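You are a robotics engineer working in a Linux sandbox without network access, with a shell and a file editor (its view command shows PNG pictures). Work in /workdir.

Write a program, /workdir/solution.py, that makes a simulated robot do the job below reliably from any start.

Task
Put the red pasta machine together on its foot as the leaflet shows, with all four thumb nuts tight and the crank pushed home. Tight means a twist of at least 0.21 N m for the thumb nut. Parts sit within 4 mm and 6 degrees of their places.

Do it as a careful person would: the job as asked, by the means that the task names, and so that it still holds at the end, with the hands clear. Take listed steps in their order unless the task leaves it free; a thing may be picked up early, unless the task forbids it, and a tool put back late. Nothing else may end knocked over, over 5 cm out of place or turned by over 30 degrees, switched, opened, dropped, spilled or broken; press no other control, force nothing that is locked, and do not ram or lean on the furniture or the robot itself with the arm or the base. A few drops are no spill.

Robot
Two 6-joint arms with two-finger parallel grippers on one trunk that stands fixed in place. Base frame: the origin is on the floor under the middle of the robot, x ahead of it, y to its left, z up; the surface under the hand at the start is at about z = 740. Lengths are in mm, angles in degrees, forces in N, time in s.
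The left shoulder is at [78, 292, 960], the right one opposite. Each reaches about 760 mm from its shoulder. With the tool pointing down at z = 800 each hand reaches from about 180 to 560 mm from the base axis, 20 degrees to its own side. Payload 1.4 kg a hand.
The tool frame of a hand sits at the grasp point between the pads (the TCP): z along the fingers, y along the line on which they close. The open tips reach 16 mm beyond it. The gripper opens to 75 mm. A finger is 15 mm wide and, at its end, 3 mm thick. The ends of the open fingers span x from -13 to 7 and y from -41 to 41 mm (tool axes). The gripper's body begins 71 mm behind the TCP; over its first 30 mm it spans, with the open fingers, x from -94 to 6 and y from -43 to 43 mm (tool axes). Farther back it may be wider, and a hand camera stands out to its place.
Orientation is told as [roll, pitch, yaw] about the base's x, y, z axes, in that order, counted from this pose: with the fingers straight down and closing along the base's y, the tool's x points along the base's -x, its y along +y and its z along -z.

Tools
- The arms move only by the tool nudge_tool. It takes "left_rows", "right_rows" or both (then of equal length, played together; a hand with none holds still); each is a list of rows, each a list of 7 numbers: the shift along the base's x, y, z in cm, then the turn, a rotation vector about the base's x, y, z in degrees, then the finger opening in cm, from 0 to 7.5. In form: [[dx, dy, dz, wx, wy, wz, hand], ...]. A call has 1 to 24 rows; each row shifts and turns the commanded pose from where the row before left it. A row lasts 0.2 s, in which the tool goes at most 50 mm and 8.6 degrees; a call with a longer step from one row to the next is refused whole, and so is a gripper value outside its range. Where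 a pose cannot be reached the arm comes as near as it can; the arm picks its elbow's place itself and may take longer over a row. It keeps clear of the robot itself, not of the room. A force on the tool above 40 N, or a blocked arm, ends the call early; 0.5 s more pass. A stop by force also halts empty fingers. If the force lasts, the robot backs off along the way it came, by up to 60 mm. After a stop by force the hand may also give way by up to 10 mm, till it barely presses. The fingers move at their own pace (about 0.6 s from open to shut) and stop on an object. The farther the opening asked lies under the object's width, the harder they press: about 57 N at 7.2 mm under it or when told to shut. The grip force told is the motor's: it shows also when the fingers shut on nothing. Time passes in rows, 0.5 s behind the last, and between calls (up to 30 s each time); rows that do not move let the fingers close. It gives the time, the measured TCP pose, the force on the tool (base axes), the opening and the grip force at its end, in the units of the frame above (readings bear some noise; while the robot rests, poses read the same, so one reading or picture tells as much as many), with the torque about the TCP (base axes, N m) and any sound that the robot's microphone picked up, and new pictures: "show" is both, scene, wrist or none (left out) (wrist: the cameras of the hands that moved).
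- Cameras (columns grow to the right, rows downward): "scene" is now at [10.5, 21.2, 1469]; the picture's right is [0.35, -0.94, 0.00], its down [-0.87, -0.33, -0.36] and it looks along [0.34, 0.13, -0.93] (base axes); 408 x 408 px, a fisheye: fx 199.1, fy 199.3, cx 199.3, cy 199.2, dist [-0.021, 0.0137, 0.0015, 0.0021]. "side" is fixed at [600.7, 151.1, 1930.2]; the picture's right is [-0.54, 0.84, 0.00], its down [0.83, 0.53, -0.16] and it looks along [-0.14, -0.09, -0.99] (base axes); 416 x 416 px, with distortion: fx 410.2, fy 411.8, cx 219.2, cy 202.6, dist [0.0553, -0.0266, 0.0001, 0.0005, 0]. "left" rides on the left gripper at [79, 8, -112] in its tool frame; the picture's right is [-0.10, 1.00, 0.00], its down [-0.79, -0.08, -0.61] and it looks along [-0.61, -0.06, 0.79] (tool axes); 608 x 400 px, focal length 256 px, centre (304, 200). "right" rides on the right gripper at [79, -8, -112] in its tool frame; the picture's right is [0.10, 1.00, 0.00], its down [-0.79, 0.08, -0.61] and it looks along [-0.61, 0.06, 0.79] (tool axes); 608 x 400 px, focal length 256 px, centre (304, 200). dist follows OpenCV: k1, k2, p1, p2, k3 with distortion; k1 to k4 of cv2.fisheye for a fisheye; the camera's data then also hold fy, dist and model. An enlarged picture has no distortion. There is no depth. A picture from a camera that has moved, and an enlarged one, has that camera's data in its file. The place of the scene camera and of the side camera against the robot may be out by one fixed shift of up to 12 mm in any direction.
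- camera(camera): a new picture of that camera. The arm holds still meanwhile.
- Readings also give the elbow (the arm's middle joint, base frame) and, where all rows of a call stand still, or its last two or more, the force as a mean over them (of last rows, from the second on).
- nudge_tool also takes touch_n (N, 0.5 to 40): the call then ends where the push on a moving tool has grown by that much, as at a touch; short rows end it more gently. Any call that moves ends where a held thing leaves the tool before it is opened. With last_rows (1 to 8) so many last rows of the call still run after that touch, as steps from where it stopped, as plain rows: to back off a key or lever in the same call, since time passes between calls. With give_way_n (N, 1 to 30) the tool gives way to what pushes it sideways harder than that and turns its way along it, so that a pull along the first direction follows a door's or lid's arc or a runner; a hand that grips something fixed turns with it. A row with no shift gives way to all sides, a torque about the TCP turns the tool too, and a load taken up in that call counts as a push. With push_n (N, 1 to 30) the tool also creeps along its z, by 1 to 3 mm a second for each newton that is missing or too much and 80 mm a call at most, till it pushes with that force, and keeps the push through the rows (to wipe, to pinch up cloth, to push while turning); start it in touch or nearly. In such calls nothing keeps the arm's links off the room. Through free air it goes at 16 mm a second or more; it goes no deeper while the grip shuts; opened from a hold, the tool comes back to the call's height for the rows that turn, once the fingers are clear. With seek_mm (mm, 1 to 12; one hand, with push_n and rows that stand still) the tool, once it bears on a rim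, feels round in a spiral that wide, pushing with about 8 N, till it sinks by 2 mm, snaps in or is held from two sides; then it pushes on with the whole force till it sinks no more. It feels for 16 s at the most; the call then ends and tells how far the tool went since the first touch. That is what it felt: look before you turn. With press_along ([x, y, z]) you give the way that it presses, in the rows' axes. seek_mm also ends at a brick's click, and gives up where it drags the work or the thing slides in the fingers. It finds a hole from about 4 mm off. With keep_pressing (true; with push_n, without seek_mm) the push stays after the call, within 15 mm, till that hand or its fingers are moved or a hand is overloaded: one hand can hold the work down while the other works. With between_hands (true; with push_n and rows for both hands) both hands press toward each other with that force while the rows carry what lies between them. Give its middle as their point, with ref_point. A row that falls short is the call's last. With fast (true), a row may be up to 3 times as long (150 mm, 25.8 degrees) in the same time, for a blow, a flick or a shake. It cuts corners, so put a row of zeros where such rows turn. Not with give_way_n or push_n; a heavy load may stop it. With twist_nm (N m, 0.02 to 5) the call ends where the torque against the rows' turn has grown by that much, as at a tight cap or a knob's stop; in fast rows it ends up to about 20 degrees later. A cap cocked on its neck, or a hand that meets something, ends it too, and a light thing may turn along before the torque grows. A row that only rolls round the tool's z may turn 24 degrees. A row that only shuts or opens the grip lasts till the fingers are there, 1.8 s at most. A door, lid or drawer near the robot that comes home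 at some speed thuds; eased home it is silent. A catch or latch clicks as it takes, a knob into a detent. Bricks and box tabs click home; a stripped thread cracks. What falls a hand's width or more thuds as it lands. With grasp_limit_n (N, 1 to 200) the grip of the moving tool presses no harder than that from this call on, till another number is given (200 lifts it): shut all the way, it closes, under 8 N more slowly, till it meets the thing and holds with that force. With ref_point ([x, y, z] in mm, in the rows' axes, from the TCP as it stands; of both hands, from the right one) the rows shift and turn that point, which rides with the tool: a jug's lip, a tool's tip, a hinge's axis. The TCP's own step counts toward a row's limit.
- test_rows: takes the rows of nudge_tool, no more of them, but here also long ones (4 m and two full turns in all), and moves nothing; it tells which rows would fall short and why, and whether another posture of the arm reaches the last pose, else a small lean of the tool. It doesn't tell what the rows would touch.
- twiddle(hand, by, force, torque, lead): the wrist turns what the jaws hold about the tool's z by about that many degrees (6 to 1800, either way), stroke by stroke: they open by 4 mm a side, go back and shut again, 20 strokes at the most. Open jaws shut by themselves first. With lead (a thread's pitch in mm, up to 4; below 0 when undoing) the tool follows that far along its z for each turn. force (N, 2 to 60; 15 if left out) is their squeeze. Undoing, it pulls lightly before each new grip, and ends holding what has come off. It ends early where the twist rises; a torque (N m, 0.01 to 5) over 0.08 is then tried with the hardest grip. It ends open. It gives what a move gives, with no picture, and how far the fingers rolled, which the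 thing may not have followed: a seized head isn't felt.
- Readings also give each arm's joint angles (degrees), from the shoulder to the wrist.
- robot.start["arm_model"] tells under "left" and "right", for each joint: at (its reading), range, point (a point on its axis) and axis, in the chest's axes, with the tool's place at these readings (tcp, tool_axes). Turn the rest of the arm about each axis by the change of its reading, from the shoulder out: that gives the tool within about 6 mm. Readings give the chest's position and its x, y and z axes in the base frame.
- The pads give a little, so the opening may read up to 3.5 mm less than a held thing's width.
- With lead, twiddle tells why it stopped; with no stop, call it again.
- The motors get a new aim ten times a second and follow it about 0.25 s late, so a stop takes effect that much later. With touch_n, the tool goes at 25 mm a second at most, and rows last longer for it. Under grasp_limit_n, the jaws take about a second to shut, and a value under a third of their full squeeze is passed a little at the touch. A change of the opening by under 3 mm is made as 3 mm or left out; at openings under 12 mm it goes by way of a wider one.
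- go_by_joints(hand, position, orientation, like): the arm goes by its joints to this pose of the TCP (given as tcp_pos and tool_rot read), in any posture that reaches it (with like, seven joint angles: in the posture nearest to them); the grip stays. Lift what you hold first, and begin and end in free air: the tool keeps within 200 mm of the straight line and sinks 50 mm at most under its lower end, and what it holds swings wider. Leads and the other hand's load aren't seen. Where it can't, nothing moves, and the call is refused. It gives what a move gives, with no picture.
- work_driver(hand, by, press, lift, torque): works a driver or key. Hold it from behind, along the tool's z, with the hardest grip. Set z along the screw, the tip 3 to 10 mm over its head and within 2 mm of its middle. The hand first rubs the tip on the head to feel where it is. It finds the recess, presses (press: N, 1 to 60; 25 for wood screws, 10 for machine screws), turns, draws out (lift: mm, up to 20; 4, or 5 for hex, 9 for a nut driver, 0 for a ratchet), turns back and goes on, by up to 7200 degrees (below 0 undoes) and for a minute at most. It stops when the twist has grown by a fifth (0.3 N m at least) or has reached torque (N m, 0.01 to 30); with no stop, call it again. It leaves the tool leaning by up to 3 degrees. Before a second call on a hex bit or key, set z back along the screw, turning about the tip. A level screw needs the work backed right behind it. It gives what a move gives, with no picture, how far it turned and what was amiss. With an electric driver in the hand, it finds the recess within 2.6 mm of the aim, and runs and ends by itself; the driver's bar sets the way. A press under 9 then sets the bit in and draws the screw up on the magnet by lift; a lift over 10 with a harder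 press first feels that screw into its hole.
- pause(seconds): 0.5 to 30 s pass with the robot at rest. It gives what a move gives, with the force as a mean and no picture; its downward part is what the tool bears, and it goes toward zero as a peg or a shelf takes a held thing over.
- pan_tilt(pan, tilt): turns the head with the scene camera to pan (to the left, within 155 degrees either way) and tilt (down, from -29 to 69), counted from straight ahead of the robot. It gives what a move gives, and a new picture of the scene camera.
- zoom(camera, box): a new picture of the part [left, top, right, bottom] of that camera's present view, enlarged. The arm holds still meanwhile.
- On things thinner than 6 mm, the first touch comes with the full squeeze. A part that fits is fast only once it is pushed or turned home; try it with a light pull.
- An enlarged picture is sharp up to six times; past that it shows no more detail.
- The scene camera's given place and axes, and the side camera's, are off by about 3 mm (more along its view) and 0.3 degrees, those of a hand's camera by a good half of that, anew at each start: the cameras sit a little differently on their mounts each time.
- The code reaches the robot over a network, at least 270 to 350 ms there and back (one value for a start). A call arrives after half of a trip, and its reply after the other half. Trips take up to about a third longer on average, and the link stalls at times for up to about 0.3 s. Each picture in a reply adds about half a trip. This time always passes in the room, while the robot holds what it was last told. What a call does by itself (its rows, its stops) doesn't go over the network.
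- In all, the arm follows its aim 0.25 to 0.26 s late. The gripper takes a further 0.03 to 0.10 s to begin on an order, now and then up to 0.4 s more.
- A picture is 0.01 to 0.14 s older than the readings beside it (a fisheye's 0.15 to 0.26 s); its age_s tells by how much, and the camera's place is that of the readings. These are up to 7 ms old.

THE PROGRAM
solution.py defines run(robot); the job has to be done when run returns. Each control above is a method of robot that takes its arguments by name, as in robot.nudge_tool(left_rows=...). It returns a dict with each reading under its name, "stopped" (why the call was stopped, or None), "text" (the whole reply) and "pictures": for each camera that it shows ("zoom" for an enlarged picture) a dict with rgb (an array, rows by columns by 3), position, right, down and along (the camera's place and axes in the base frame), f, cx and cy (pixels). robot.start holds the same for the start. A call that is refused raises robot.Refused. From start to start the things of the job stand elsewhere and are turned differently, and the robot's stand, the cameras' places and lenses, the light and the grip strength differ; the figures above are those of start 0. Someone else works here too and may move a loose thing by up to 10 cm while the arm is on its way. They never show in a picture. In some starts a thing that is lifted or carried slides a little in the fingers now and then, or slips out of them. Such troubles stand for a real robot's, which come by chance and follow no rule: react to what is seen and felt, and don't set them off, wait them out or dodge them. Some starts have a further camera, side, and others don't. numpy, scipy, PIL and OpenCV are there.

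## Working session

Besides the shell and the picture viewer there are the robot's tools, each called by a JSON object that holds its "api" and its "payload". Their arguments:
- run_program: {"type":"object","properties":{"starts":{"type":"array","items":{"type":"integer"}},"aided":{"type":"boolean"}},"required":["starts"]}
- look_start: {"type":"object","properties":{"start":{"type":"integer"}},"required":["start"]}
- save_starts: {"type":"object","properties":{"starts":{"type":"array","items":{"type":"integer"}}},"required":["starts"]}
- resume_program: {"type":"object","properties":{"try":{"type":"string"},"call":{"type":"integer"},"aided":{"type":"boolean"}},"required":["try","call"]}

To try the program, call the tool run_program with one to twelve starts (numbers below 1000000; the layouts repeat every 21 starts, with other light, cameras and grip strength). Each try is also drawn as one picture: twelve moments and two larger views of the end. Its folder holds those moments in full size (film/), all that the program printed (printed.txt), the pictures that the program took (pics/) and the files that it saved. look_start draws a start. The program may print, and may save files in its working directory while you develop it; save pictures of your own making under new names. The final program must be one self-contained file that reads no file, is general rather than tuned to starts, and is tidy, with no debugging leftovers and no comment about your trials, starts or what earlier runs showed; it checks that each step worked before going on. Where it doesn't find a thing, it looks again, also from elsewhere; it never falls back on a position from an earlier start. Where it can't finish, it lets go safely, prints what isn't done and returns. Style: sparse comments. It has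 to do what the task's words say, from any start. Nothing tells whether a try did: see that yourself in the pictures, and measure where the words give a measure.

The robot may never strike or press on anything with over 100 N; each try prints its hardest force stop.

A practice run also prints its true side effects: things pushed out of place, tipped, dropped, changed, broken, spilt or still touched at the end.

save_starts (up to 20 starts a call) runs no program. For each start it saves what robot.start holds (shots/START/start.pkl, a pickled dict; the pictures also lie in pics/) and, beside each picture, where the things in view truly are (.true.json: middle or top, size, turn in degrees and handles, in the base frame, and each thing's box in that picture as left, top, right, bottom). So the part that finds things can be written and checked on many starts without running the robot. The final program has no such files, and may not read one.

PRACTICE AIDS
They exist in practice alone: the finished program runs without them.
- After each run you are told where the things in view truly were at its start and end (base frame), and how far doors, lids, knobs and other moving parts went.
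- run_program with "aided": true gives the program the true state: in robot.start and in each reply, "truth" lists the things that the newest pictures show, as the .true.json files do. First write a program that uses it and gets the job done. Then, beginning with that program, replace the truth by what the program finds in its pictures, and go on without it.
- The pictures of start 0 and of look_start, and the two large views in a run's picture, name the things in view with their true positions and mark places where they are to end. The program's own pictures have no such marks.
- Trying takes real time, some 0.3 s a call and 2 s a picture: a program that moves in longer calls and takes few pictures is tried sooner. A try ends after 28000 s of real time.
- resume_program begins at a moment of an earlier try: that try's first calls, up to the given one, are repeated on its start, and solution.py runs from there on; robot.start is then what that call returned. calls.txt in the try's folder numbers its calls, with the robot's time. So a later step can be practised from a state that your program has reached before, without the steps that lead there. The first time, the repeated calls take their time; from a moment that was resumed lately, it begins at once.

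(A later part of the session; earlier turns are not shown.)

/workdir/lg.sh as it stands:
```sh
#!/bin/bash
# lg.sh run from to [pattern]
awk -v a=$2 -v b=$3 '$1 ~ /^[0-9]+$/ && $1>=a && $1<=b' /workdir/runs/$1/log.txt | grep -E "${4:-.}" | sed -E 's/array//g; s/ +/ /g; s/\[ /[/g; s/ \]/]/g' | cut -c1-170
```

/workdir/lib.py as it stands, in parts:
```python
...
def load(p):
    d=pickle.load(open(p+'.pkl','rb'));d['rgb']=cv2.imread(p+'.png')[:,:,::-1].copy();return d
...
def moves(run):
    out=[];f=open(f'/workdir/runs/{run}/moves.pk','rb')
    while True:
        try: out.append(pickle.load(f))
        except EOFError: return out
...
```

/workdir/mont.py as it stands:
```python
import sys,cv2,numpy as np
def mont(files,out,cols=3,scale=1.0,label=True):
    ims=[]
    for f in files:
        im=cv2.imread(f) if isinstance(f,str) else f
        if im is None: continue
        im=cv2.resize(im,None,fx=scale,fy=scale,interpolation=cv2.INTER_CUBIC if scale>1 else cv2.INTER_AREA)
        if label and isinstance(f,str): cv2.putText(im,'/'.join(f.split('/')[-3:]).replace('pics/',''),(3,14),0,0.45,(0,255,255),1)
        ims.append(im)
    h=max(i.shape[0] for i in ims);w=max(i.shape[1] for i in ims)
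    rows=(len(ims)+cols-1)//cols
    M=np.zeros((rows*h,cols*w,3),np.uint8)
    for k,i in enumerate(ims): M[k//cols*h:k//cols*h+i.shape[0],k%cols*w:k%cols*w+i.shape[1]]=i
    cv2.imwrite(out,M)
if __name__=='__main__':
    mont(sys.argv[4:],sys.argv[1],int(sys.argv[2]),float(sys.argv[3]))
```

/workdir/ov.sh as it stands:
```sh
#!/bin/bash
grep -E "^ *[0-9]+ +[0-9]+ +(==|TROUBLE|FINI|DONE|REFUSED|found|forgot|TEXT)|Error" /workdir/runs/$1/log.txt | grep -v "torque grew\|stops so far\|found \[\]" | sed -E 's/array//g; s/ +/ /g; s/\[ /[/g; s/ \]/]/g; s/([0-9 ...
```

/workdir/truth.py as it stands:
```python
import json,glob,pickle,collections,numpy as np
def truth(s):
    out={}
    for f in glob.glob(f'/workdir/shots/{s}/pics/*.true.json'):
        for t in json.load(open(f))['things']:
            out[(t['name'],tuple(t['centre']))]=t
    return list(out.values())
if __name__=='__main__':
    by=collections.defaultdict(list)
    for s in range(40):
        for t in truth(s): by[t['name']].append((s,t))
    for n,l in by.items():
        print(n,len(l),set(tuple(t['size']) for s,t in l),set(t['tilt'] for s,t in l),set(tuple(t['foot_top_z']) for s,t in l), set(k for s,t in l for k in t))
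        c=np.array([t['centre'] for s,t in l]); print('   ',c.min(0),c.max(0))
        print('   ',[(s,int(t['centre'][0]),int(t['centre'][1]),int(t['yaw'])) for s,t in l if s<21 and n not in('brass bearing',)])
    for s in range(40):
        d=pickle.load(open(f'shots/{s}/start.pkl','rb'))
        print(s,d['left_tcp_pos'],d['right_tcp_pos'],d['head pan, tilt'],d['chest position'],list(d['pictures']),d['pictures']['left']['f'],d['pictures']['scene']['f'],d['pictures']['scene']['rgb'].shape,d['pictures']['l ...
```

```bash
cd /workdir; for s in 64 46 70 52; do echo "--- $s"; ./ov.sh 023_start$s | cut -c1-210; done; grep -h "tighten" runs/023*/log.txt | sed -E 's/ +/ /g; s/\(.* hand\): the //' | cut -c1-170;  grep -h "TEST\|pushed" runs/023_start70/log.txt | sed -E 's/ +/ /g; s/.(centre|yaw|tilt).: //g' | cut -c1-170
```

```text
--- 64
 11 10 == dial frame left from [536 137 770] to [399 472 740] cost 10 final 0 lean 18 18
 28 58 TEXT stopped in row 8 (left hand): the held thing left the tool
 28 58 TROUBLE stopped in row 8 (left hand): the held thing left the tool
 41 67 found [('dial frame', ([548, 175, 770]), ([0 , -0, 1]))] missing []
 41 67 == dial frame left from [548 175 770] to [399 472 740] cost 10 final 0 lean 9 9
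 57 108 == dial frame left from [402 473 771] to [355 469 740] cost 8 final 0 lean 9 9
 72 139 == dial frame left from [352 476 771] to [515 78 788] cost 5 final 1 lean 27 27
 99 191 == crank frame right from [673 -133 770] to [324 -497 740] cost 10 final 0 lean 36 36
 125 251 == crank frame right from [327 -499 771] to [514 -95 788] cost 4 final 1 lean 27 27
 154 308 == yoke left from [530 256 760] to [330 -50 740] cost 5 final 0 lean 9 9
 172 347 == yoke right from [330 -50 760] to [514 -95 850] cost 2 final 1 lean 18 18
 197 399 == yoke left from [553 337 760] to [515 78 850] cost 3 final 1 lean 27 27
 222 444 == nut right from [543 -170 748] to [472 78 882] cost 9 final 1 lean 36 36
 247 491 == screw left lean 27 range 150
 316 719 == nut right from [538 -511 748] to [557 -95 882] cost 8 final 1 lean 27 27
 353 781 == screw right lean 54 range 132
 400 946 == hopper left from [374 264 757] to [514 -8 873] cost 4 final 1 lean 27 27
 422 986 DONE
--- 46
 11 10 == crank frame right from [560 -276 770] to [511 -87 788] cost 3 final 1 lean 18 18
 47 98 == crank right from [362 -425 749] to [511 -110 818] cost 10 final 1 lean 18 18
 75 152 == push right [-0 0 -0] [0 65 77 44 18 95]
 111 236 TEXT None ['right hand out of reach, approached as far as the arm can: row 13 (row 13: joint 6 at its end (1 is at the sh
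 119 268 TEXT None ['the right tool went since the first touch: [0, 0, -0]']
 141 319 TEXT stopped in row 11 (right hand): the arm was blocked
 143 323 TROUBLE stopped in row 11 (right hand): the arm was blocked
 143 323 == push right [-0 0 -0] [0 66 76 45 18 94]
 149 332 TROUBLE the crank is gone
 160 341 forgot scraper [586 -173 747] -0 0
 160 341 found [('scraper', ([551, -185, 742]), ([-0, -0 , -0])), ('crank', ([570, -157, 749]), ([-1, -0, -0]))] missing []
 160 341 == crank right from [570 -157 749] to [511 -110 818] cost 16 final 1 gap 3 lean 20 43
 182 397 == push right [-0 0 -0] [0 66 76 46 18 94]
 222 500 TEXT None ['the right tool went since the first touch: [0, 0, 0]']
 253 570 TROUBLE the crank is gone
 265 581 found [('crank', ([560, -170, 749]), ([-1, 0, -0]))] missing []
 265 581 == crank right from [560 -170 749] to [511 -110 818] cost 12 final 1 lean 13 41
 277 610 TROUBLE missed the crank
 277 610 == crank right from [573 -171 756] to [511 -110 818] cost 10 final 1 lean 24 43
 303 656 == push right [-0 0 -0] [0 66 76 46 18 93]
 343 759 TEXT None ['the right tool went since the first touch: [0, 0, 0]']
 365 811 TEXT stopped in row 11 (right hand): the arm was blocked
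 367 814 TROUBLE stopped in row 11 (right hand): the arm was blocked
 367 814 == push right [-0 0 -0] [0 66 76 47 19 93]
 381 838 TROUBLE missed the crank
 381 838 == push right [0 0 -0] [0 51 106 -13 28 94]
 386 846 TROUBLE the crank is gone
 397 854 found [('crank', ([571, -155, 749]), ([-1, -0, -0]))] missing []
 397 854 == drag crank right [571 -155 749] [-0 -120 0] cost 14
 402 871 TROUBLE the crank is gone
--- 70
 11 10 == scraper right from [648 -128 747] to [355 -500 740] cost 15 final 0 lean 27 27
 37 77 == drag nut right [748 -44 748] [-49 -49 0] cost 36
 49 102 == dial frame left from [414 163 770] to [520 86 788] cost 4 final 1 lean 18 18
 62 132 TROUBLE the dial frame is gone
 73 146 forgot scraper [355 -500 747] 0 0
 73 146 found [('dial frame', ([331 , 162, 770]), ([0 , 0, 1])), ('scraper', ([359, -496 , 747]), ([0, 0, 1]))] missing []
 73 146 == dial frame left from [331 162 770] to [520 86 788] cost 4 final 1 lean 18 18
 96 200 == crank frame right from [685 -233 770] to [333 105 740] cost 10 final 0 lean 36 36
 113 242 == crank frame right from [330 101 771] to [518 -87 788] cost 3 final 1 lean 18 18
 140 298 == yoke left from [544 167 760] to [330 100 740] cost 4 final 0 lean 18 18
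 156 334 == yoke right from [328 99 760] to [518 -87 850] cost 2 final 1 lean 18 18
 178 380 TROUBLE the yoke does not sit right
 178 380 == yoke right from [520 -87 868] to [518 -87 850] cost 2 final 1 lean 18 18
 202 418 == drag nut right [671 -48 748] [-31 -115 0] cost 17
 228 461 found [('nut', ([671 , -92, 748]), ([0, -0, 1]))] missing []
 228 461 == nut right from [487 -420 748] to [561 -88 882] cost 6 final 1 lean 27 27
 253 510 == screw right lean 45 range 132
 332 742 == crank right from [408 -443 749] to [517 -110 818] cost 11 final 1 lean 27 27
 354 790 == push right [-0 0 -0] [0 65 70 54 25 92]
 393 890 TEXT None ['the right tool went since the first touch: [0, 0, 0]']
 415 941 TEXT stopped in row 11 (right hand): the arm was blocked
 417 945 TROUBLE stopped in row 11 (right hand): the arm was blocked
 417 945 == push right [-0 0 -0] [0 65 70 54 25 91]
 423 954 TROUBLE the crank is gone
 434 963 found [('crank', ([571, -159, 749]), ([-1, -0, -0]))] missing []
 434 963 == crank right from [571 -159 749] to [517 -110 818] cost 8 final 1 lean 18 35
 456 1012 == push right [-0 0 -0] [0 65 70 54 25 91]
 496 1111 TEXT None ['the right tool went since the first touch: [0, 0, 0]']
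 496 1111 DONE
--- 52
 11 10 == nut right from [700 -289 748] to [330 -25 740] cost 10 final 0 lean 45 45
 36 100 == nut right from [621 -262 748] to [355 -475 740] cost 7 final 0 lean 18 18
 54 164 == drag chute right [683 -153 757] [18 -67 0] cost 40
 79 232 found [('chute', ([703, -218, 757]), ([-0, 0 , 1]))] missing []
 79 232 == drag chute right [703 -218 757] [-82 -47 0] cost 15
 89 261 == dial frame left from [542 131 770] to [520 32 788] cost 5 final 1 lean 27 27
 108 305 TEXT stopped in row 8 (left hand): the held thing left the tool
 108 305 TROUBLE stopped in row 8 (left hand): the held thing left the tool
 122 318 found [('dial frame', ([543, 76, 771]), ([0, 0, 1]))] missing []
 122 318 == dial frame left from [543 76 771] to [424 397 740] cost 14 final 0 rough 1 lean 0 0
 134 349 TROUBLE missed the dial frame
 134 349 == dial frame left from [537 74 769] to [427 244 740] cost 15 final 0 rough 1 lean 18 18
 150 378 == dial frame left from [433 252 771] to [520 32 788] cost 5 final 1 lean 27 27
 174 427 == crank frame right from [606 -514 770] to [521 -141 788] cost 4 final 1 lean 27 27
 202 485 == drag chute right [661 -238 758] [21 -21 0] cost 22
 213 521 == drag chute right [682 -261 757] [-60 -35 0] cost 15
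 223 541 == nut right from [643 -324 748] to [305 75 740] cost 10 final 0 lean 36 36
 239 603 == drag chute right [664 -274 757] [-25 -15 0] cost 11
 248 626 == chute right from [641 -288 757] to [521 -54 794] cost 14 final 1 lean 36 36
 251 634 TROUBLE out of reach
 251 634 == drag chute right [641 -286 758] [-12 -7 0] cost 11
 259 656 == chute right from [632 -294 757] to [521 -54 794] cost 11 final 1 lean 27 27
 261 662 TROUBLE out of reach
 261 662 == chute right from [632 -293 758] to [521 -54 794] cost 14 final 1 lean 36 36
 284 705 TEXT stopped in row 9 (right hand): the held thing left the tool
 284 705 TROUBLE stopped in row 9 (right hand): the held thing left the tool
 299 723 forgot nut [352 -473 748] 0 0
 299 723 found [('nut', ([357, -468, 748]), ([0, 0, 1]))] missing ['chute']
 313 754 found [('chute', ([626, -169 , 759]), ([0, -0, 1]))] missing []
 315 754 == drag chute right [626 -169 759] [24 -91 0] cost 19
 320 776 TROUBLE the chute is gone
 363 863 found [('chute', ([521, 350, 758]), ([0, 0, 1]))] missing []
 365 863 == chute left from [521 350 758] to [430 400 740] cost 18 final 0 lean 13 9
 369 877 TROUBLE the chute is gone
 395 918 found [('chute', ([616, -163, 765]), ([0, 0, 1]))] missing []
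 397 918 == drag chute right [616 -163 765] [-0 -120 0] cost 16
 402 941 TROUBLE the chute is gone
 275 617 tighten False turned [ 2.46 7.52 -0.74 -0.41 0.13 -125.42] [0.24 0.05 0.11] [-4.5 0.1 -0.5]
 281 632 tighten True turned [ 1.92 4.95 -0.6 -0.55 -3.14 -124.5 ] [ 0.42 -0.24 0.82] [-5.6 -2.6 0.4]
 286 645 tighten False turned [ 2.3 6.57 -0.93 -0.61 0.16 -124.53] [ 0.12 -0.15 0.3 ] [-3.9 0.3 0.9]
 290 656 tighten False turned [ 2.32 5.92 0.35 -0.85 0.05 -124. ] [ 0.09 -0.13 0.37] [-4.5 0.1 0.3]
 295 668 tighten False turned [ 2.03 7.21 -0.01 -0.71 0.1 -124.13] [ 0.18 -0.21 0.4 ] [-3.7 -1. 0.3]
 299 679 tighten False turned [ 2.45 7.52 -0.45 -0.65 -0.11 -123.96] [ 0.14 -0.14 0.46] [-5.2 0.1 -0.6]
 303 691 tighten False turned [ 2.78 7.06 -0.47 -0.86 0.15 -123.54] [ 0.14 -0.16 0.44] [-5.9 0.7 0.3]
 308 702 tighten True turned [ 2.21 8.02 -0.14 -0.89 0. -123.8 ] [ 0.17 -0.17 0.48] [-5.5 -0.4 -0.5]
 313 714 tighten True turned [ 2.51 8.26 0.05 -0.67 0.13 -123.61] [ 0.17 -0.17 0.48] [-4.7 -0.5 0.2]
 390 928 tighten True stopped in row 4 torque grew by the amount asked; th turned [-0.74 -0.98 -0.32 -0.3 -0.18 -6.8 ] [ 0.29 0.37 -0.06] [-4.1 0.5 0.5]
 396 940 tighten True stopped in row 22 torque grew by the amount asked; t turned [ -9.53 12.6 -0.02 0.48 0.15 -114.46] [ 0.44 0.05 -0.09] [1. 0.7 3.8]
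 287 650 tighten True stopped in row 4 torque grew by the amount asked; th turned [-0.63 -0.81 -0.58 -1.02 -0.64 -5.09] [ 0.07 0.13 -0.08] [-3.5 0.5 0.2]
 295 667 tighten False turned [ -6.24 11.51 -0.15 3.72 -3.01 -126.64] [-0.06 0.11 0.09] [-4.6 -3.3 0.6]
 299 678 tighten False turned [ -6. 12.52 0.42 -0.22 -1.24 -124.37] [-0.18 0.2 0.07] [-4.2 -2.7 2. ]
 305 691 tighten False turned [ -7.29 13.29 -0.45 -0.39 -1.77 -124.19] [0.08 0.07 0.08] [-3.8 -4.3 0.6]
 309 703 tighten False turned [ -5.12 10.92 0.99 -0.26 -0.62 -125.02] [-0.02 0.22 0.12] [-3.4 -3.8 1.4]
 313 714 tighten False turned [ -2. 10.88 0.82 -0.57 -1.69 -124.33] [-0.18 0.12 0.32] [-3.2 -3.5 0. ]
 320 725 tighten True stopped in row 4 torque grew by the amount asked; th turned [ 0.01 -2.51 -0.63 -0.4 0.51 -4.74] [ 0.03 -0.46 -0.7 ] [-7.2 1.2 0.2]
 328 736 tighten True stopped in row 3 torque grew by the amount asked; th turned [-0.11 -1.68 -0.7 0.07 0.32 -1.79] [ 0.22 -0.68 -0.7 ] [-8.8 1.1 -1.1]
 368 817 pushed [-0.16 -0.17 -0.42 0.08 0.04 0.05] [ 0.6 -0.2 1.1]
 369 819 TEST push 0 [-0.19 -0.09 -0.02 0.02 0.01 0.01] [-0.6 0.5 0.2] w 18.7 {[515.0, -131.0, 788.0], -90.0, 1} False
 370 821 TEST push -6 [ 1.27 -6.07 0.02 -0.16 0.33 -0.67] [-0.4 2.4 0.4] w 18.7 {[515.0, -135.0, 788.0], -90.0, 0} False
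 371 824 TEST push 0 [-0.04 -2.45 0.12 -0.08 0.35 -0.28] [-0.7 -1. 0.9] w 18.7 {[515.0, -135.0, 788.0], -90.0, 0} False
 372 826 TEST push 10 [-1.38 3.57 0.52 0.1 0.04 0.38] [-1.6 -7.3 0. ] w 18.7 {[515.0, -131.0, 788.0], -90.0, 1} False
 373 828 TEST push 0 [-0.32 0.07 0.04 -0.05 0.01 0.07] [-1.6 -0.6 -0.1] w 18.7 {[515.0, -131.0, 789.0], -90.0, 1} False
 376 833 TEST regrip [-0.48 -4.87 0.97 -0.15 0.02 -0.04] [-0.4 0.4 0.4] w 18.3 {[514.0, -130.0, 787.0], -93.0, 3} False
 377 836 TEST push 15 [-1.55 6.64 0.92 0.24 -0.07 0.63] [ 0.9 -10.5 -0.5] w 18.3 {[514.0, -131.0, 788.0], -92.0, 3} False
 378 838 TEST push 28 [-1.33 11.13 2.1 0.43 -0.53 0.99] [ 3.1 -23.6 0.7] w 18.3 {[515.0, -131.0, 789.0], -90.0, 2} False
 379 840 TEST push 36 [-2.37 13.54 2.24 0.42 -0.78 1.4 ] [ -2.8 -26.1 -1.5] w 18.3 {[515.0, -131.0, 789.0], -90.0, 2} False
 380 845 TEST push 0 [ 0.7 0.98 0.64 -0.24 -0.75 0.4 ] [ 2.1 -0.8 0.1] w 18.3 {[515.0, -131.0, 789.0], -90.0, 2} False
 381 847 TEST push -6 [ 1.73 -6.14 0.22 -0.42 -0.07 -0.41] [0. 1.7 0.3] w 18.3 {[515.0, -137.0, 789.0], -91.0, 1} False
 382 849 TEST push 0 [ 0.27 -2.52 0.53 -0.33 0.01 -0.01] [-0.7 -0.7 -0.3] w 18.3 {[515.0, -137.0, 789.0], -91.0, 1} False
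 383 852 TEST push 10 [-0.58 5.95 1.04 -0.05 -0.75 0.84] [ 3. -8.5 -0.7] w 18.3 {[515.0, -131.0, 789.0], -90.0, 2} False
 384 854 TEST push 0 [ 0.53 0.97 0.53 -0.19 -0.7 0.36] [ 0.1 -0.1 0.3] w 18.3 {[515.0, -131.0, 789.0], -90.0, 2} False
 385 858 TEST {'push_n': 30, 'press_along': [0.013, 1.0, 0.0]} [ 0.07 11.88 -1.51 0.65 5.81 -4.84] [-11.7 -30. 8.4] w 18.7 {[511.0, -131.0, 789.0], -90.0, 8} False
 388 862 TEST push 0 [-0.08 2.57 -0.26 -2.67 -0.97 0.65] [-2.9 1.3 -0.6] w 18.3 {[514.0, -131.0, 788.0], -89.0, 3} False
 389 864 TEST push -6 [ -0.15 -10.56 -0.85 -2.6 0.03 -0.44] [-5.9 1.8 1.1] w 18.3 {[513.0, -144.0, 788.0], -90.0, 4} False
 390 867 TEST push 0 [-1.33 -5.21 -0.47 -2.46 -0.01 0.12] [-3.9 0.7 -0.4] w 18.3 {[513.0, -142.0, 788.0], -90.0, 4} False
 391 869 TEST push 10 [-1.65 8.51 0.06 -2.03 -1.66 1.54] [-2.8 -4.4 -1.4] w 18.3 {[514.0, -130.0, 788.0], -89.0, 3} False
 392 872 TEST push 0 [ 0.17 3.07 -0.51 -2.2 -1.42 0.97] [-0.5 0.8 -0.3] w 18.3 {[514.0, -131.0, 788.0], -89.0, 3} False
 393 890 TEST {'push_n': 25, 'seek_mm': 2, 'press_along': [0.013, 1.0, 0.0]} [-0.38 8.3 -1.42 -2.12 2.7 -0.63] [-9.2 -8.6 5.6] w 18.3 {[511.0, -131.0, 788.0], -91.0, 7} F
 396 894 TEST push 0 [-0.2 3.02 -0.26 -1.59 -0.92 0.48] [-3.2 1.5 -1. ] w 18.3 {[514.0, -131.0, 789.0], -90.0, 3} False
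 397 896 TEST push -6 [-0.23 -9.2 -0.35 -2.05 0.15 -0.44] [-5.3 2.8 0.3] w 18.3 {[513.0, -143.0, 789.0], -91.0, 4} False
 398 898 TEST push 0 [-1.56 -4.04 -0.08 -1.96 0.11 0.15] [-3.3 0.6 0. ] w 18.3 {[513.0, -142.0, 789.0], -90.0, 4} False
 399 901 TEST push 10 [-1.63 8.55 0.39 -1.57 -1.65 1.45] [-0.2 -5.4 -0.2] w 18.3 {[514.0, -131.0, 789.0], -89.0, 2} False
 400 903 TEST push 0 [-0.06 3.46 -0.02 -1.71 -1.58 0.91] [-0.7 0.6 0.2] w 18.3 {[514.0, -131.0, 789.0], -89.0, 2} False
 403 908 TEST moved -12 [ 0.38 -11.6 -0.07 0. -0.51 -0.09] [ 0. 0.4 -0.9] w 18.3 {[512.0, -145.0, 787.0], -90.0, 4} False
 404 910 TEST moved 0 [ 0.17 -0.9 0.12 0.14 -0.09 -0.07] [ 0.3 -0.2 -0.1] w 18.3 {[512.0, -136.0, 787.0], -91.0, 5} False
 405 913 TEST push 10 [-0.33 7.89 0.59 0.51 -1.07 0.79] [ 3.4 -7.9 -0.5] w 18.3 {[513.0, -130.0, 787.0], -90.0, 4} False
 406 916 TEST push 30 [-1.59 14.47 2.08 0.74 -1.13 1.36] [ 0.8 -22.7 -0.1] w 18.3 {[513.0, -131.0, 788.0], -90.0, 3} False
 407 920 TEST push 0 [ 0.86 3.49 0.67 0.18 -0.96 0.43] [ 1.2 -0.3 -0.8] w 18.3 {[513.0, -131.0, 788.0], -90.0, 3} False
 408 922 TEST push -6 [ 1.54 -4.99 0.32 -0.14 0.12 -0.5 ] [-1.7 1.4 0.3] w 18.3 {[513.0, -139.0, 788.0], -91.0, 4} False
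 409 924 TEST push 0 [ 0.26 -1.25 0.65 -0.04 0.13 -0.09] [-1. -0.4 0.7] w 18.3 {[513.0, -139.0, 788.0], -91.0, 4} False
 410 926 TEST push 10 [-0.76 8.77 1. 0.31 -0.99 1. ] [ 2.2 -6.6 -1.3] w 18.3 {[513.0, -131.0, 789.0], -90.0, 3} False
 411 929 TEST push 0 [ 0.7 3.4 0.57 0.22 -0.99 0.45] [-0.9 0.6 -0.4] w 18.3 {[513.0, -131.0, 789.0], -90.0, 3} False
 412 932 TEST moved -24 [ -1.68 -24.15 -2.75 -0.36 0.2 0.11] [-0.8 1. -0.6] w 18.3 {[511.0, -159.0, 786.0], -90.0, 4} False
 413 936 TEST moved 0 [ -0.83 -14. -5.51 -1.02 1.27 -1.15] [ 0.7 -7.7 -0.7] w 18.3 {[511.0, -153.0, 783.0], -92.0, 5} False
 414 938 TEST push 10 [ -1.74 -10.83 -5.28 -0.89 1.29 -0.85] [ -1.7 -13.7 0.7] w 18.3 {[511.0, -153.0, 783.0], -92.0, 5} False
 471 1039 pushed [ 0.35 -0.72 0.47 0.16 -0.11 0. ] [ 0. -1.1 -0.4]
 472 1041 TEST push 0 [ 0.11 -0.12 0. -0.01 -0.02 -0.02] [-0.3 0.1 -0.5] w 18.7 {[515.0, -131.0, 789.0], -90.0, 0} False
 473 1043 TEST push -6 [ 0.99 -5.81 -0.42 -0.09 0.42 -0.65] [-0.2 0.9 -0.3] w 18.7 {[515.0, -134.0, 789.0], -90.0, 0} False
 474 1046 TEST push 0 [-0.21 -1.86 -0.14 -0.09 0.44 -0.22] [ 0.4 -1. 0.1] w 18.7 {[515.0, -134.0, 789.0], -90.0, 0} False
 475 1048 TEST push 10 [-1.73 3.89 0.34 0.11 0.25 0.38] [-2.4 -6.6 -0.5] w 18.7 {[514.0, -131.0, 789.0], -90.0, 0} False
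 476 1050 TEST push 0 [-0.35 0.37 0.05 -0.07 0.14 0.08] [0.1 0. 0.5] w 18.7 {[515.0, -131.0, 789.0], -90.0, 0} False
 479 1055 TEST regrip [ 0.19 -4.39 0.6 -0.18 0.24 0.01] [1.2 0.3 0.7] w 18.3 {[515.0, -131.0, 788.0], -90.0, 3} False
 480 1058 TEST push 15 [-1.33 5.89 0.82 0.18 -0.02 0.54] [ 1.1 -11.7 0.5] w 18.3 {[515.0, -130.0, 788.0], -90.0, 2} False
 481 1060 TEST push 28 [-2.16 10.32 1.75 0.5 -0.11 0.88] [ -0.8 -24. -0.4] w 18.3 {[515.0, -131.0, 789.0], -90.0, 1} False
 482 1062 TEST push 36 [-2.68 12.8 2.28 0.64 -0.14 1.07] [ -1.9 -29.3 -0.5] w 18.3 {[515.0, -131.0, 789.0], -90.0, 1} False
 483 1066 TEST push 0 [ 0.13 0.45 0.5 0.03 -0.11 0.07] [ 2.1 -0.5 -0.2] w 18.3 {[515.0, -131.0, 789.0], -90.0, 1} False
 484 1069 TEST push -6 [ 0.8 -5.37 0.31 -0.14 0.36 -0.54] [ 1. 1. -0.3] w 18.3 {[514.0, -135.0, 789.0], -90.0, 1} False
 485 1071 TEST push 0 [-0.42 -1.53 0.39 -0.04 0.38 -0.13] [ 0.9 -0.9 -0.1] w 18.3 {[514.0, -135.0, 789.0], -90.0, 1} False
 486 1073 TEST push 10 [-1.44 5.39 0.98 0.19 -0.1 0.57] [ 1.7 -8.9 0.3] w 18.3 {[514.0, -131.0, 789.0], -90.0, 1} False
 487 1076 TEST push 0 [-0.45 0.68 0.48 0.06 -0.04 0.13] [0.6 0.7 1.2] w 18.3 {[514.0, -131.0, 789.0], -90.0, 1} False
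 488 1080 TEST {'push_n': 30, 'press_along': [0.013, 1.0, 0.0]} [-1.12 11.29 -1.27 0.63 5.94 -4.74] [-13.5 -30.1 9. ] w 18.7 {[511.0, -131.0, 789.0], -90.0, 9} False
 491 1084 TEST push 0 [-0.79 2.46 0.38 -2.96 -0.57 0.65] [-2.1 0.6 0.3] w 18.3 {[514.0, -131.0, 789.0], -89.0, 4} False
 492 1086 TEST push -6 [-0.57 -8.15 -0.23 -2.67 -0.2 -0.13] [-4.4 2.5 0.7] w 18.3 {[514.0, -141.0, 788.0], -89.0, 4} False
 493 1088 TEST push 0 [-1.83 -4.29 -0. -2.57 -0.15 0.33] [-5.5 0.3 0.3] w 18.3 {[514.0, -141.0, 788.0], -89.0, 4} False
 494 1091 TEST push 10 [-2.36 7.79 0.63 -2.19 -1.28 1.62] [-2. -3.6 0.2] w 18.3 {[514.0, -131.0, 788.0], -88.0, 3} False
 495 1093 TEST push 0 [-1. 2.56 0.03 -2.31 -1.18 1.08] [-3.7 1.6 0.3] w 18.3 {[514.0, -131.0, 788.0], -88.0, 3} False
 496 1111 TEST {'push_n': 25, 'seek_mm': 2, 'press_along': [0.013, 1.0, 0.0]} [-0.79 7.98 -0.17 -1.87 2.87 -0.7 ] [ -4.9 -10.6 2.6] w 18.3 {[511.0, -131.0, 789.0], -90.0,
 496 1111 TEST failed 
```

```bash
cd /workdir; python - <<'E'
from lib import *
run='023_start64'
f=open(f'/workdir/runs/{run}/truth.pk','rb');M={m['n']:m for m in moves(run)}
while 1:
    try: n,t=pickle.load(f)
    except EOFError: break
    if 244<=n<=316:
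        for x in t:
            if x['name']=='thumb nut' and n in M: m=M[n];print(n,m['by'],x['centre'],x['yaw'],x['tilt'],x.get('foot_top_z'),'lag',(m['aims'][-1]-m['q']).round(1),'T',m['torque'])
E
./lg.sh 023_start64 247 316 "height|nut \["  | tr '\n' ';' | sed -E 's/ q 0...//g; s/ n [0-9]+//g' | cut -c1-1500
```

```text
245 press [472.0, 87.0, 896.0] 71.0 0 [888.0, 905.0] lag [ 0.1 -0.3 -0.  -0.1  1.4  0.8] T [-0.19  0.22  0.11]
246 grip [472.0, 87.0, 896.0] 70.0 0 [888.0, 905.0] lag [ 0.1 -0.3 -0.3 -0.1 -0.1 -0.2] T [-0.03  0.03 -0.02]
247 follow [472.0, 87.0, 896.0] 70.0 0 [888.0, 905.0] lag [ 0.1 -0.2 -0.3  0.1  0.1 -0.1] T [ 0.01  0.   -0.03]
249 follow [472.0, 87.0, 896.0] 70.0 0 [888.0, 905.0] lag [-0.1 -0.1 -0.2 -0.  -0.1 -0. ] T [ 0.03  0.   -0.02]
250 follow [472.0, 87.0, 896.0] 70.0 0 [888.0, 905.0] lag [-0.  -0.  -0.6  0.1  0.3  0.3] T [-0.04  0.03 -0.06]
252 follow [472.0, 87.0, 896.0] 70.0 0 [888.0, 905.0] lag [ 0.  -0.  -0.2  0.   0.1 -0.1] T [ 0.   -0.03 -0.04]
254 pulse [472.0, 87.0, 896.0] 70.0 0 [888.0, 905.0] lag [ 0.  -0.4 -0.2 -0.   0.1 -0.1] T [-0.01  0.01  0.02]
255 stride [472.0, 87.0, 896.0] -71.0 0 [887.0, 904.0] lag [ 0.1  0.3 -1.3  1.1  0.5  1. ] T [-0.07 -0.02 -0.01]
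256 stride [472.0, 87.0, 895.0] 150.0 0 [887.0, 904.0] lag [ 0.1 -0.7  0.5  0.6  0.1  1.1] T [ 0.    0.02 -0.05]
257 stride [472.0, 87.0, 895.0] 21.0 0 [887.0, 904.0] lag [-0.1 -0.5 -0.1  0.5  0.1  0.7] T [ 0.   -0.01 -0.02]
259 stride [472.0, 87.0, 895.0] -120.0 0 [886.0, 903.0] lag [-0.   0.  -0.5  0.3  0.2  0.6] T [ 0.    0.02 -0.05]
260 stride [472.0, 87.0, 894.0] 106.0 0 [886.0, 903.0] lag [-0.  -0.6  0.   0.1 -0.   0.5] T [-0.02 -0.01 -0.01]
261 stride [472.0, 87.0, 894.0] -27.0 0 [885.0, 902.0] lag [-0.1 -0.4  0.3 -0.3  0.2  0.7] T [ 0.01  0.04 -0.06]
263 pulse [472.0, 87.0, 894.0] -27.0 0 [885.0, 902.0] lag [-0.1 -0.3 -0.1 -0.2 -0.3  0. ] T [ 0.01 -0.01 -0.02]
264 stride [472.0, 87.0, 894.0] -163.0 0 [885.0, 902.0] lag [-0.1  0.1 -0.9  0.2  0.1  0.5] T [-0.04  0.01 -0.02]
265 stride [472.0, 87.0, 893.0] 63.0 0 [885.0, 902.0] lag [ 0.   0.  -0.9  0.5 -0.   0.6] T [-0.02  0.04 -0.05]
266 stride [472.0, 87.0, 893.0] -71.0 0 [884.0, 901.0] lag [-0.1 -0.1 -0.4  0.3 -0.1  0.6] T [ 0.02  0.01 -0.04]
268 stride [472.0, 87.0, 892.0] 155.0 0 [884.0, 901.0] lag [-0.1 -0.2 -0.7  0.6 -0.   0.5] T [-0.01  0.   -0.02]
269 stride [472.0, 87.0, 892.0] 17.0 0 [884.0, 901.0] lag [ 0.1 -0.1 -0.3  0.1 -0.   0.5] T [ 0.    0.01 -0.03]
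270 stride [472.0, 87.0, 892.0] -118.0 0 [883.0, 900.0] lag [-0.1 -0.3 -0.   0.1 -0.1  0.6] T [-0.01  0.01  0.  ]
272 stride [472.0, 87.0, 891.0] 109.0 0 [883.0, 900.0] lag [-0.1 -0.5  0.3 -0.2 -0.   0.6] T [-0.01  0.03 -0.03]
273 stride [472.0, 87.0, 891.0] -29.0 0 [882.0, 899.0] lag [-0.1 -0.4 -0.5  0.3 -0.   0.5] T [-0.02 -0.02 -0.02]
274 grip [472.0, 87.0, 891.0] -29.0 0 [882.0, 899.0] lag [-0.1 -0.2 -0.3 -0.   0.   0.1] T [-0.02 -0.05 -0.02]
275 tighten [472.0, 87.0, 891.0] -147.0 0 [882.0, 899.0] lag [-0.9  1.1 -1.4  1.6 -1.1 -1.6] T [0.24 0.05 0.11]
276 grip [472.0, 87.0, 891.0] -147.0 0 [882.0, 899.0] lag [ 0.1 -0.2 -0.2 -0.2  0.2  0.3] T [ 0.02  0.02 -0.01]
277 stride [472.0, 87.0, 891.0] -146.0 0 [882.0, 899.0] lag [-0.1 -0.7  1.  -0.2 -0.3  0.6] T [-0.03  0.    0.02]
279 pulse [472.0, 87.0, 891.0] -146.0 0 [882.0, 899.0] lag [-0.  -0.4  0.  -0.2 -0.   0.2] T [0.03 0.01 0.  ]
280 grip [472.0, 87.0, 891.0] -147.0 0 [882.0, 899.0] lag [-0.1 -0.3 -0.2  0.1 -0.   0. ] T [-0.04  0.03  0.04]
281 tighten [472.0, 87.0, 890.0] 86.0 0 [882.0, 899.0] lag [-1.   1.3 -1.1  2.1 -1.6 -4.7] T [ 0.42 -0.24  0.82]
282 grip [472.0, 87.0, 890.0] 85.0 0 [882.0, 899.0] lag [ 0.1 -0.1 -0.5  0.   0.3  1.1] T [ 0.01  0.03 -0.03]
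283 stride [472.0, 87.0, 890.0] 85.0 0 [882.0, 899.0] lag [-0.1 -0.2 -0.5 -0.1 -0.1  0.5] T [ 0.    0.01 -0.03]
285 grip [472.0, 87.0, 890.0] 85.0 0 [882.0, 899.0] lag [-0.  -0.3 -0.2  0.3  0.1 -0. ] T [ 0.02 -0.03  0.04]
286 tighten [472.0, 87.0, 890.0] 67.0 0 [882.0, 899.0] lag [-0.8  1.1 -1.1  1.5 -1.  -2.5] T [ 0.12 -0.15  0.3 ]
287 grip [472.0, 87.0, 890.0] 67.0 0 [882.0, 899.0] lag [-0.1 -0.2 -0.4  0.   0.1  0.3] T [ 0.03 -0.01 -0.03]
288 stride [472.0, 87.0, 890.0] 67.0 0 [882.0, 899.0] lag [-0.  -0.3 -0.2 -0.2  0.2  0.5] T [0.01 0.   0.01]
289 grip [472.0, 87.0, 890.0] 67.0 0 [882.0, 899.0] lag [-0.  -0.3 -0.2  0.2  0.   0.1] T [0.16 0.29 0.02]
290 tighten [472.0, 87.0, 890.0] 66.0 0 [882.0, 899.0] lag [-0.8  1.4 -1.3  1.7 -1.3 -2.8] T [ 0.09 -0.13  0.37]
291 grip [472.0, 87.0, 890.0] 66.0 0 [882.0, 899.0] lag [ 0.1 -0.1 -0.5 -0.1  0.2  1. ] T [ 0.04 -0.02 -0.04]
292 stride [472.0, 87.0, 890.0] 66.0 0 [882.0, 899.0] lag [-0.  -0.5  0.2 -0.1 -0.1  0.6] T [ 0.    0.01 -0.03]
294 grip [472.0, 87.0, 890.0] 66.0 0 [882.0, 899.0] lag [-0.  -0.3 -0.2 -0.3 -0.1  0.1] T [ 0.02 -0.08 -0.06]
295 tighten [472.0, 87.0, 890.0] 65.0 0 [882.0, 899.0] lag [-0.8  1.4 -1.2  1.6 -1.1 -2.7] T [ 0.18 -0.21  0.4 ]
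296 grip [472.0, 87.0, 890.0] 65.0 0 [882.0, 899.0] lag [ 0.  -0.2 -0.4 -0.1  0.1  0.8] T [ 0.02  0.02 -0.01]
297 stride [472.0, 87.0, 890.0] 65.0 0 [882.0, 899.0] lag [-0.1 -0.2 -0.4 -0.1  0.1  0.4] T [ 0.   -0.01 -0.08]
298 grip [472.0, 87.0, 890.0] 65.0 0 [882.0, 899.0] lag [-0.1 -0.2 -0.3  0.3  0.1  0.1] T [0.05 0.12 0.  ]
299 tighten [472.0, 87.0, 890.0] 64.0 0 [882.0, 899.0] lag [-0.7  1.6 -1.8  2.  -1.2 -2.8] T [ 0.14 -0.14  0.46]
300 grip [472.0, 87.0, 890.0] 64.0 0 [882.0, 899.0] lag [-0.1 -0.1 -0.3 -0.1  0.   0.6] T [ 0.    0.02 -0.01]
301 stride [472.0, 87.0, 890.0] 64.0 0 [882.0, 899.0] lag [-0.2 -0.1 -0.6  0.1 -0.1  0.5] T [ 0.02  0.06 -0.04]
302 grip [472.0, 87.0, 890.0] 64.0 0 [882.0, 899.0] lag [ 0.  -0.3 -0.2  0.   0.1  0.1] T [ 0.11  0.06 -0.08]
303 tighten [472.0, 87.0, 890.0] 63.0 0 [882.0, 899.0] lag [-0.8  1.4 -1.4  1.8 -1.4 -3.3] T [ 0.14 -0.16  0.44]
304 grip [472.0, 87.0, 890.0] 63.0 0 [882.0, 899.0] lag [ 0.  -0.2 -0.1 -0.3  0.2  1.2] T [ 0.02 -0.03 -0.02]
305 stride [472.0, 87.0, 890.0] 63.0 0 [882.0, 899.0] lag [-0.1 -0.4 -0.  -0.3 -0.   0.6] T [ 0.   -0.01 -0.01]
307 grip [472.0, 87.0, 890.0] 63.0 0 [882.0, 899.0] lag [-0.  -0.3 -0.2 -0.1  0.   0.1] T [ 0.07  0.06 -0.05]
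308 tighten [472.0, 87.0, 890.0] 62.0 0 [882.0, 899.0] lag [-0.7  1.4 -1.3  1.5 -1.2 -3.2] T [ 0.17 -0.17  0.48]
309 grip [472.0, 87.0, 890.0] 62.0 0 [882.0, 899.0] lag [ 0.1 -0.2 -0.4  0.1  0.1  0.9] T [ 0.01 -0.02 -0.03]
310 stride [472.0, 87.0, 890.0] 62.0 0 [882.0, 899.0] lag [-0.1 -0.1 -0.5  0.2  0.2  0.6] T [-0.02  0.   -0.03]
312 grip [472.0, 87.0, 890.0] 62.0 0 [882.0, 899.0] lag [-0.1 -0.3 -0.3  0.1  0.  -0. ] T [ 0.07  0.21 -0.03]
313 tighten [472.0, 87.0, 890.0] 61.0 0 [882.0, 899.0] lag [-0.7  1.3 -1.2  1.5 -1.3 -3.1] T [ 0.17 -0.17  0.48]
314 grip [472.0, 87.0, 890.0] 61.0 0 [882.0, 899.0] lag [ 0.1 -0.2 -0.3 -0.1  0.1  1.1] T [ 0.03 -0.05 -0.02]
315 grip [472.0, 87.0, 890.0] 61.0 0 [882.0, 899.0] lag [-0.1 -0.3 -0.2 -0.1 -0.   0.1] T [0.   0.02 0.  ]
316 follow [472.0, 87.0, 890.0] 61.0 0 [882.0, 899.0] lag [-0.1 -0.4 -0.  -0.2 -0.  -0. ] T [-0.01 -0.01 -0.02]
 253 504 nut [0.5 -0.09 5.75 0.41 -0.18 -5.5]; 254 506 height 5.93; 255 513 height 5.58; 256 520 height 5.22; 258 527 nut [0.26 -0.29 4.89 0.34 -0.11 5.72]; 258 527 height 4.89; 259 535 height 4.53; 260 542 height 4.18; 262 549 nut [0.32 0.02 3.67 0.18 0.22 0.66]; 263 551 height 3.72; 264 558 height 3.36; 265 566 height 3.01; 267 572 nut [-0.09 -0.32 2.62 -0.1 0.11 6.51]; 267 572 height 2.63; 268 580 height 2.28; 269 587 height 1.93; 271 594 nut [0.12 -0.63 1.53 0.43 0.07 -8.76]; 271 594 height 1.54; 272 601 height 1.19; 273 608 height 0.83; 278 621 nut [-0.4 0.62 -0.67 -0.39 -0.12 12.72]; 279 624 height 0.00; 284 637 nut [-0.42 0.46 -0.59 -0.48 -0.25 8.27]; 284 637 height 0.00; 288 649 height 0.00; 293 660 nut [-0.28 0.79 -0.76 -0.29 0.04 -9.39]; 293 660 height 0.00; 297 672 height 0.00; 301 683 height 0.00; 306 695 nut [-0.22 0.69 -0.74 -0.21 -0.04 -0.35]; 306 695 height 0.00; 311 707 nut [-0.34 0.79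 -0.82 -0.25 -0.41 -3.61]; 311 707 height 0.00;
```

```bash
cd /workdir; ./lg.sh 023_start52 248 300 | grep -v "pulse\|CHECK\|cpu" | cut -c1-165; ./lg.sh 023_start70 170 179 | grep -v "pulse" | cut -c1-150;  ./lg.sh 022_start54 160 171 | grep -v "pulse" | cut -c1-150
```

```text
 248 626 others [(5694, 167, np.True_, ([-0.01, 0. , 1.])), (5687, 149, np.True_, ([-0.01, 0. , 1.])), (453, -107, np.False_, ([-0.02, -0. , 1.])), (225, -95, np.Fal
 248 626 spot [(([1.65, -3.1 , 1.23, 0.15, -1.2 , 0.19]), 'agree 0.85 q 0.79 shown 0.99')]
 248 626 == chute right from [641.07 -288.78 757.59] to [521.28 -54.11 794.] cost 14.8 final 1 rough 0 gap 9 lean 36 36 slant [0. 0. 0.] pinch [0. 20. 11.] [-1. -0. 
 249 628 reset moved [0.05 -0.01 0.03 -0.06 0.02 0.02]
 250 634 travel right 19 rows; miss [-0.05 0.47 -1.19 0.19 -0. -0.25] [2.62 -0.34 1.6] bias [0.06 -0.49 0.13 -0.16 0.05 0.05]
 251 634 spot [(([-0.49, 1.22, 1.87, -1.52, 1.7 , 0.28]), 'agree 0.97 q 0.89 shown 0.41')]
 251 634 TROUBLE out of reach
 251 634 == drag chute right [641.12 -286.7 758.53] [-12.99 -7.5 0.] cost 11.2
 252 645 travel right 18 rows; miss [0.15 -0.17 0.81 -0.56 0.14 0.3] [-1.32 1.36 -2.22] bias [0.02 -0.45 -0.08 -0.02 0.02 -0.02]
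 253 645 spot [(([2.56, 0.46, -1.78, 1.57, -1.63, -0.03]), 'agree 0.88 q 0.79 shown 1.00')]
 253 645 touch 4.3 [643.31 -286.76 757.36] [-0.72 -0.41 -0.56] 14 [-12.99 -7.5 0.]
 255 648 spot [(([0.49, 0.41, 0.41, -0.05, 0.05, 0.16]), 'agree 0.90 q 0.79 shown 1.00')]
 255 648 touch 4.3 [643.82 -286.33 757.77] [-0.72 -0.41 -0.56] 14 [-12.99 -7.5 0.]
 256 651 above [0.12 0.17 0.61 0.01 0.17 -0.02] lean 34 [0.42 70. 46.89 30.88 74.61 -19.52]
 257 653 dragged [-12.18 -8.08 0.78 -0.22 -0.36 -0.32] of [-12.99 -7.5 0.] [-2.4 0.1 -0.1]
 259 656 others [(5662, 156, np.True_, ([-0.01, 0. , 1.])), (5677, 147, np.True_, ([-0.01, 0. , 1.])), (798, -103, np.False_, ([-0.03, 0.02, 1.])), (1306, -111, np.F
 259 656 spot [(([0.98, -0.31, 0.08, 0.07, -0.05, -0.81]), 'agree 0.85 q 0.77 shown 1.00')]
 259 656 == chute right from [632.25 -294.77 757.63] to [521.28 -54.11 794.] cost 11.5 final 1 rough 0 gap 9 lean 27 27 slant [0. 0. 0.] pinch [0. 0. 9.5] [-1. -0. -
 260 662 travel right 18 rows; miss [0.05 0.2 -0.29 0.46 0.1 -0.11] [-1.35 0.08 -0.61] bias [0.01 -0.59 0.16 -0.27 -0.01 0.]
 261 662 spot [(([0.33, 0.57, 3.25, -1.41, 1.66, 0.14]), 'agree 0.96 q 0.88 shown 0.89')]
 261 662 TROUBLE out of reach
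 261 662 == chute right from [632.58 -293.47 758.84] to [521.28 -54.11 794.] cost 14.8 final 1 rough 0 gap 9 lean 36 36 slant [0. 0. 0.] pinch [0. 20. 9.5] [-1. -0. 
 262 665 travel right 4 rows; miss [0.01 1.65 -0.3 0.32 -0.09 0.09] [-4.87 -0.14 -14.51] bias [0. -0.89 0.16 -0.35 0.01 -0.02]
 263 665 spot [(([1.71, -0.48, 1.62, -0.15, -0.34, -0.01]), 'agree 0.97 q 0.85 shown 0.68')]
 265 667 spot [(([-3.67, -1.6 , -3.64, -0.42, 0.71, -0.18]), 'agree 0.98 q 0.84 shown 0.58')]
 267 671 at 14 miss in tool [-4.51 3.62 -5.53 -0.64 -0.37 0.81]
 269 675 at 2 miss in tool [0.53 0.16 -0.71 -0.74 1.06 -0.12]
 270 676 grazed at [7.93 2.1 11.1 0.87 -1.7 0.53]
 271 678 width 51.1 of 52
 273 680 load [-0.57 0.44 1.89 -0.91 1.36 1.23] q 0.74 n 1316
 273 680 goal [0. 0. 0. 0. 0. 0.] lean 36
 276 694 travel right 47 rows; miss [0.05 0.36 -0.71 0.64 -0.33 -0.04] [-0.78 1.19 0.38] bias [-0.01 -0.68 -0.04 -0.09 0.07 0.02]
 277 694 anchor [-1.42 1.98 -1.42 0.19 0.37 0.24] q 0.83 n 314
 277 694 load [-0.33 -1.77 0.75 -0.34 -0.3 -0.25] q 0.77 n 796
 279 696 anchor [-0.73 0.81 -1.51 0.27 0.25 0.] q 0.83 n 477
 279 696 load [0.12 1.43 -0.69 0.32 0.13 0.31] q 0.78 n 1175
 279 696 aim [1.67 0.39 11.14 0.26 -0.55 0.22] miss 0.7
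 280 698 aim [0.46 -0.4 0.55 -0.17 0.59 -0.21] miss 0.6
 281 700 aim [1.67 -0.28 4.53 0.05 0.09 -0.12] miss 0.8
 282 700 anchor [1.13 0.58 0.33 -0.41 0.16 0.3] q 0.81 n 618
 282 700 load [-0.03 0.05 -0.11 -0.02 -0.07 -0.07] q 0.78 n 1177
 282 700 aim [0.53 -1.08 3.95 0.6 -0.04 -0.47] miss 1.5
 283 702 aim [0.51 -0.41 3.72 0.85 -0.16 -0.02] miss 0.8
 284 705 TEXT stopped in row 9 (right hand): the held thing left the tool; the commanded pose is now the measured one ['stopped in row 9 (right hand): the held thing
 284 705 TROUBLE stopped in row 9 (right hand): the held thing left the tool; the commanded pose is now the measured one
 287 710 reset moved [-0.1 -0. -0.08 0.02 0.02 -0.02]
 288 714 travel right 15 rows; miss [0.26 -0.59 0.19 -0.11 -0.26 -0.07] [-0.74 1.71 0.9] bias [-0.08 -0.31 -0.44 -0.11 0.1 0.04]
 289 718 travel left 10 rows; miss [0.23 -0.41 0.21 0.5 -0.04 -0.72] [-2.5 -1.33 -1.24] bias [-0.13 -0.3 -0.27 -0.06 -0.03 0.16]
 290 721 travel right 10 rows; miss [-0.11 -0.4 -0.33 0.3 0.19 0.32] [-2.67 -0.72 3.81] bias [-0.05 -0.21 -0.36 -0.18 0.05 0.04]
 299 723 forgot nut [352.62 -473.09 748.5] 0.30211505304991354 0.38391519162727344
 299 723 found [('nut', ([357.36, -468.34, 748.48]), ([0., 0., 1.]))] missing ['chute']
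 299 723 found [] missing ['chute']
 300 737 travel left 14 rows; miss [-0.15 -0.4 0.97 -0.58 -0.24 0.34] [-1.64 0.41 -1.28] bias [-0.09 -0.2 -0.51 0.09 0.03 0.08]
 170 363 aim [-0.11 -0.01 4.78 0.19 -0.44 -0.04] miss 0.6
 171 366 sink 0 at [-1.92 -0.91 39.49 0.05 -0.27 -0.01] stop 37.5 [0.9 0.2 -0.4]
 172 372 sink 1 at [-0.67 0.09 27.37 -0.24 0.7 -0.01] stop 36.0 [-1.5 -1.6 -2.5]
 173 375 sink 0 at [0.55 -0.22 -1.49 0.08 -0.19 -0.08] stop -0.6 [0.8 0.2 -0.7]
 174 375 anchor [-0.93 0.01 -0.24 -0.07 0.2 0.04] q 0.74 n 2951
 174 375 load [1.42 0.15 -0.97 0.24 -0.69 0.06] q 0.83 n 637
 174 375 ended at [3.5 0.07 -1.69 0.28 -0.75 -0.05] aside -0.0
 177 380 anchor [-0.49 -0.47 -0.28 -0.2 0.18 0.03] q 0.75 n 2769
 178 380 glance [-0.26 -0.1 0.2 0.07 0.05 0.09] q 0.73 n 2567
 178 380 fix [2.52 -0.21 -2.27 -0.5 -0.44 0.04] q 0.84 n 1408
 178 380 TROUBLE the yoke does not sit right
 178 380 CHECKPOINT 17
 178 380 == yoke right from [520.76 -87.67 868.23] to [518.23 -87.46 850.] cost 2.2 final 1 rough 0 gap 9 lean 18 18 slant [0. 0. 0.] pinch [0. 0. 24.
 179 382 reset moved [0.03 0.01 -0.13 0.05 0.02 0.01]
 160 326 anchor [0.27 0.06 0.44 -0.1 0.02 0.12] q 0.82 n 1703
 160 326 load [-0.01 0.04 -0.01 -0. -0.09 0.06] q 0.87 n 979
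 160 326 aim [-0.27 0.13 -3.02 0.75 -0.21 0.29] miss 0.4
 161 328 aim [-0.58 0.08 7.61 0.14 -1.17 0.09] miss 1.2
 162 331 sink 0 at [-2.92 3.27 42.43 -0.01 -1.22 0.21] stop 37.5 [-1.6 1.7 1.]
 163 337 sink 1 at [1.04 -0.38 30. 0.56 0.09 0.14] stop 38.9 [-2. -0.3 -2.1]
 164 340 sink 0 at [0.01 -1.29 1.53 0.06 -0.24 0.07] stop 2.0 [3. -2.3 2.6]
 165 343 sink 0 at [0.35 -0.81 1.42 -0.06 -0.37 0.11] stop -2.5 [1.1 -2.1 2.3]
 166 343 anchor [-0.39 -0.27 0.8 0.02 0.06 0.18] q 0.84 n 1724
 166 343 load [-0.03 0.02 0.1 0.02 -0.17 -0.] q 0.88 n 725
 166 343 ended at [0.51 -0.46 0.88 -0.06 -0.54 -0.02] aside 0.0
 169 348 anchor [-2.61 -0.87 2.32 -0.12 -0.01 -0.03] q 0.80 n 1479
 170 348 glance [0.03 -0.26 1.37 -0.55 0.35 -0.65] q 0.78 n 2176
 170 348 fix [3.18 -0.47 -1.6 0.26 -0.39 0.1] q 0.87 n 916
 170 348 TROUBLE the yoke does not sit right
 170 348 CHECKPOINT 17
 170 348 == yoke right from [514.74 -40.76 868.9] to [511.56 -40.29 850.] cost 3.0 final 1 rough 0 gap 9 lean 27 27 slant [0. 0. 0.] pinch [0. 0. 24.5
 171 351 reset moved [-0.12 -0.03 -0.07 0.06 0. -0.02]
```

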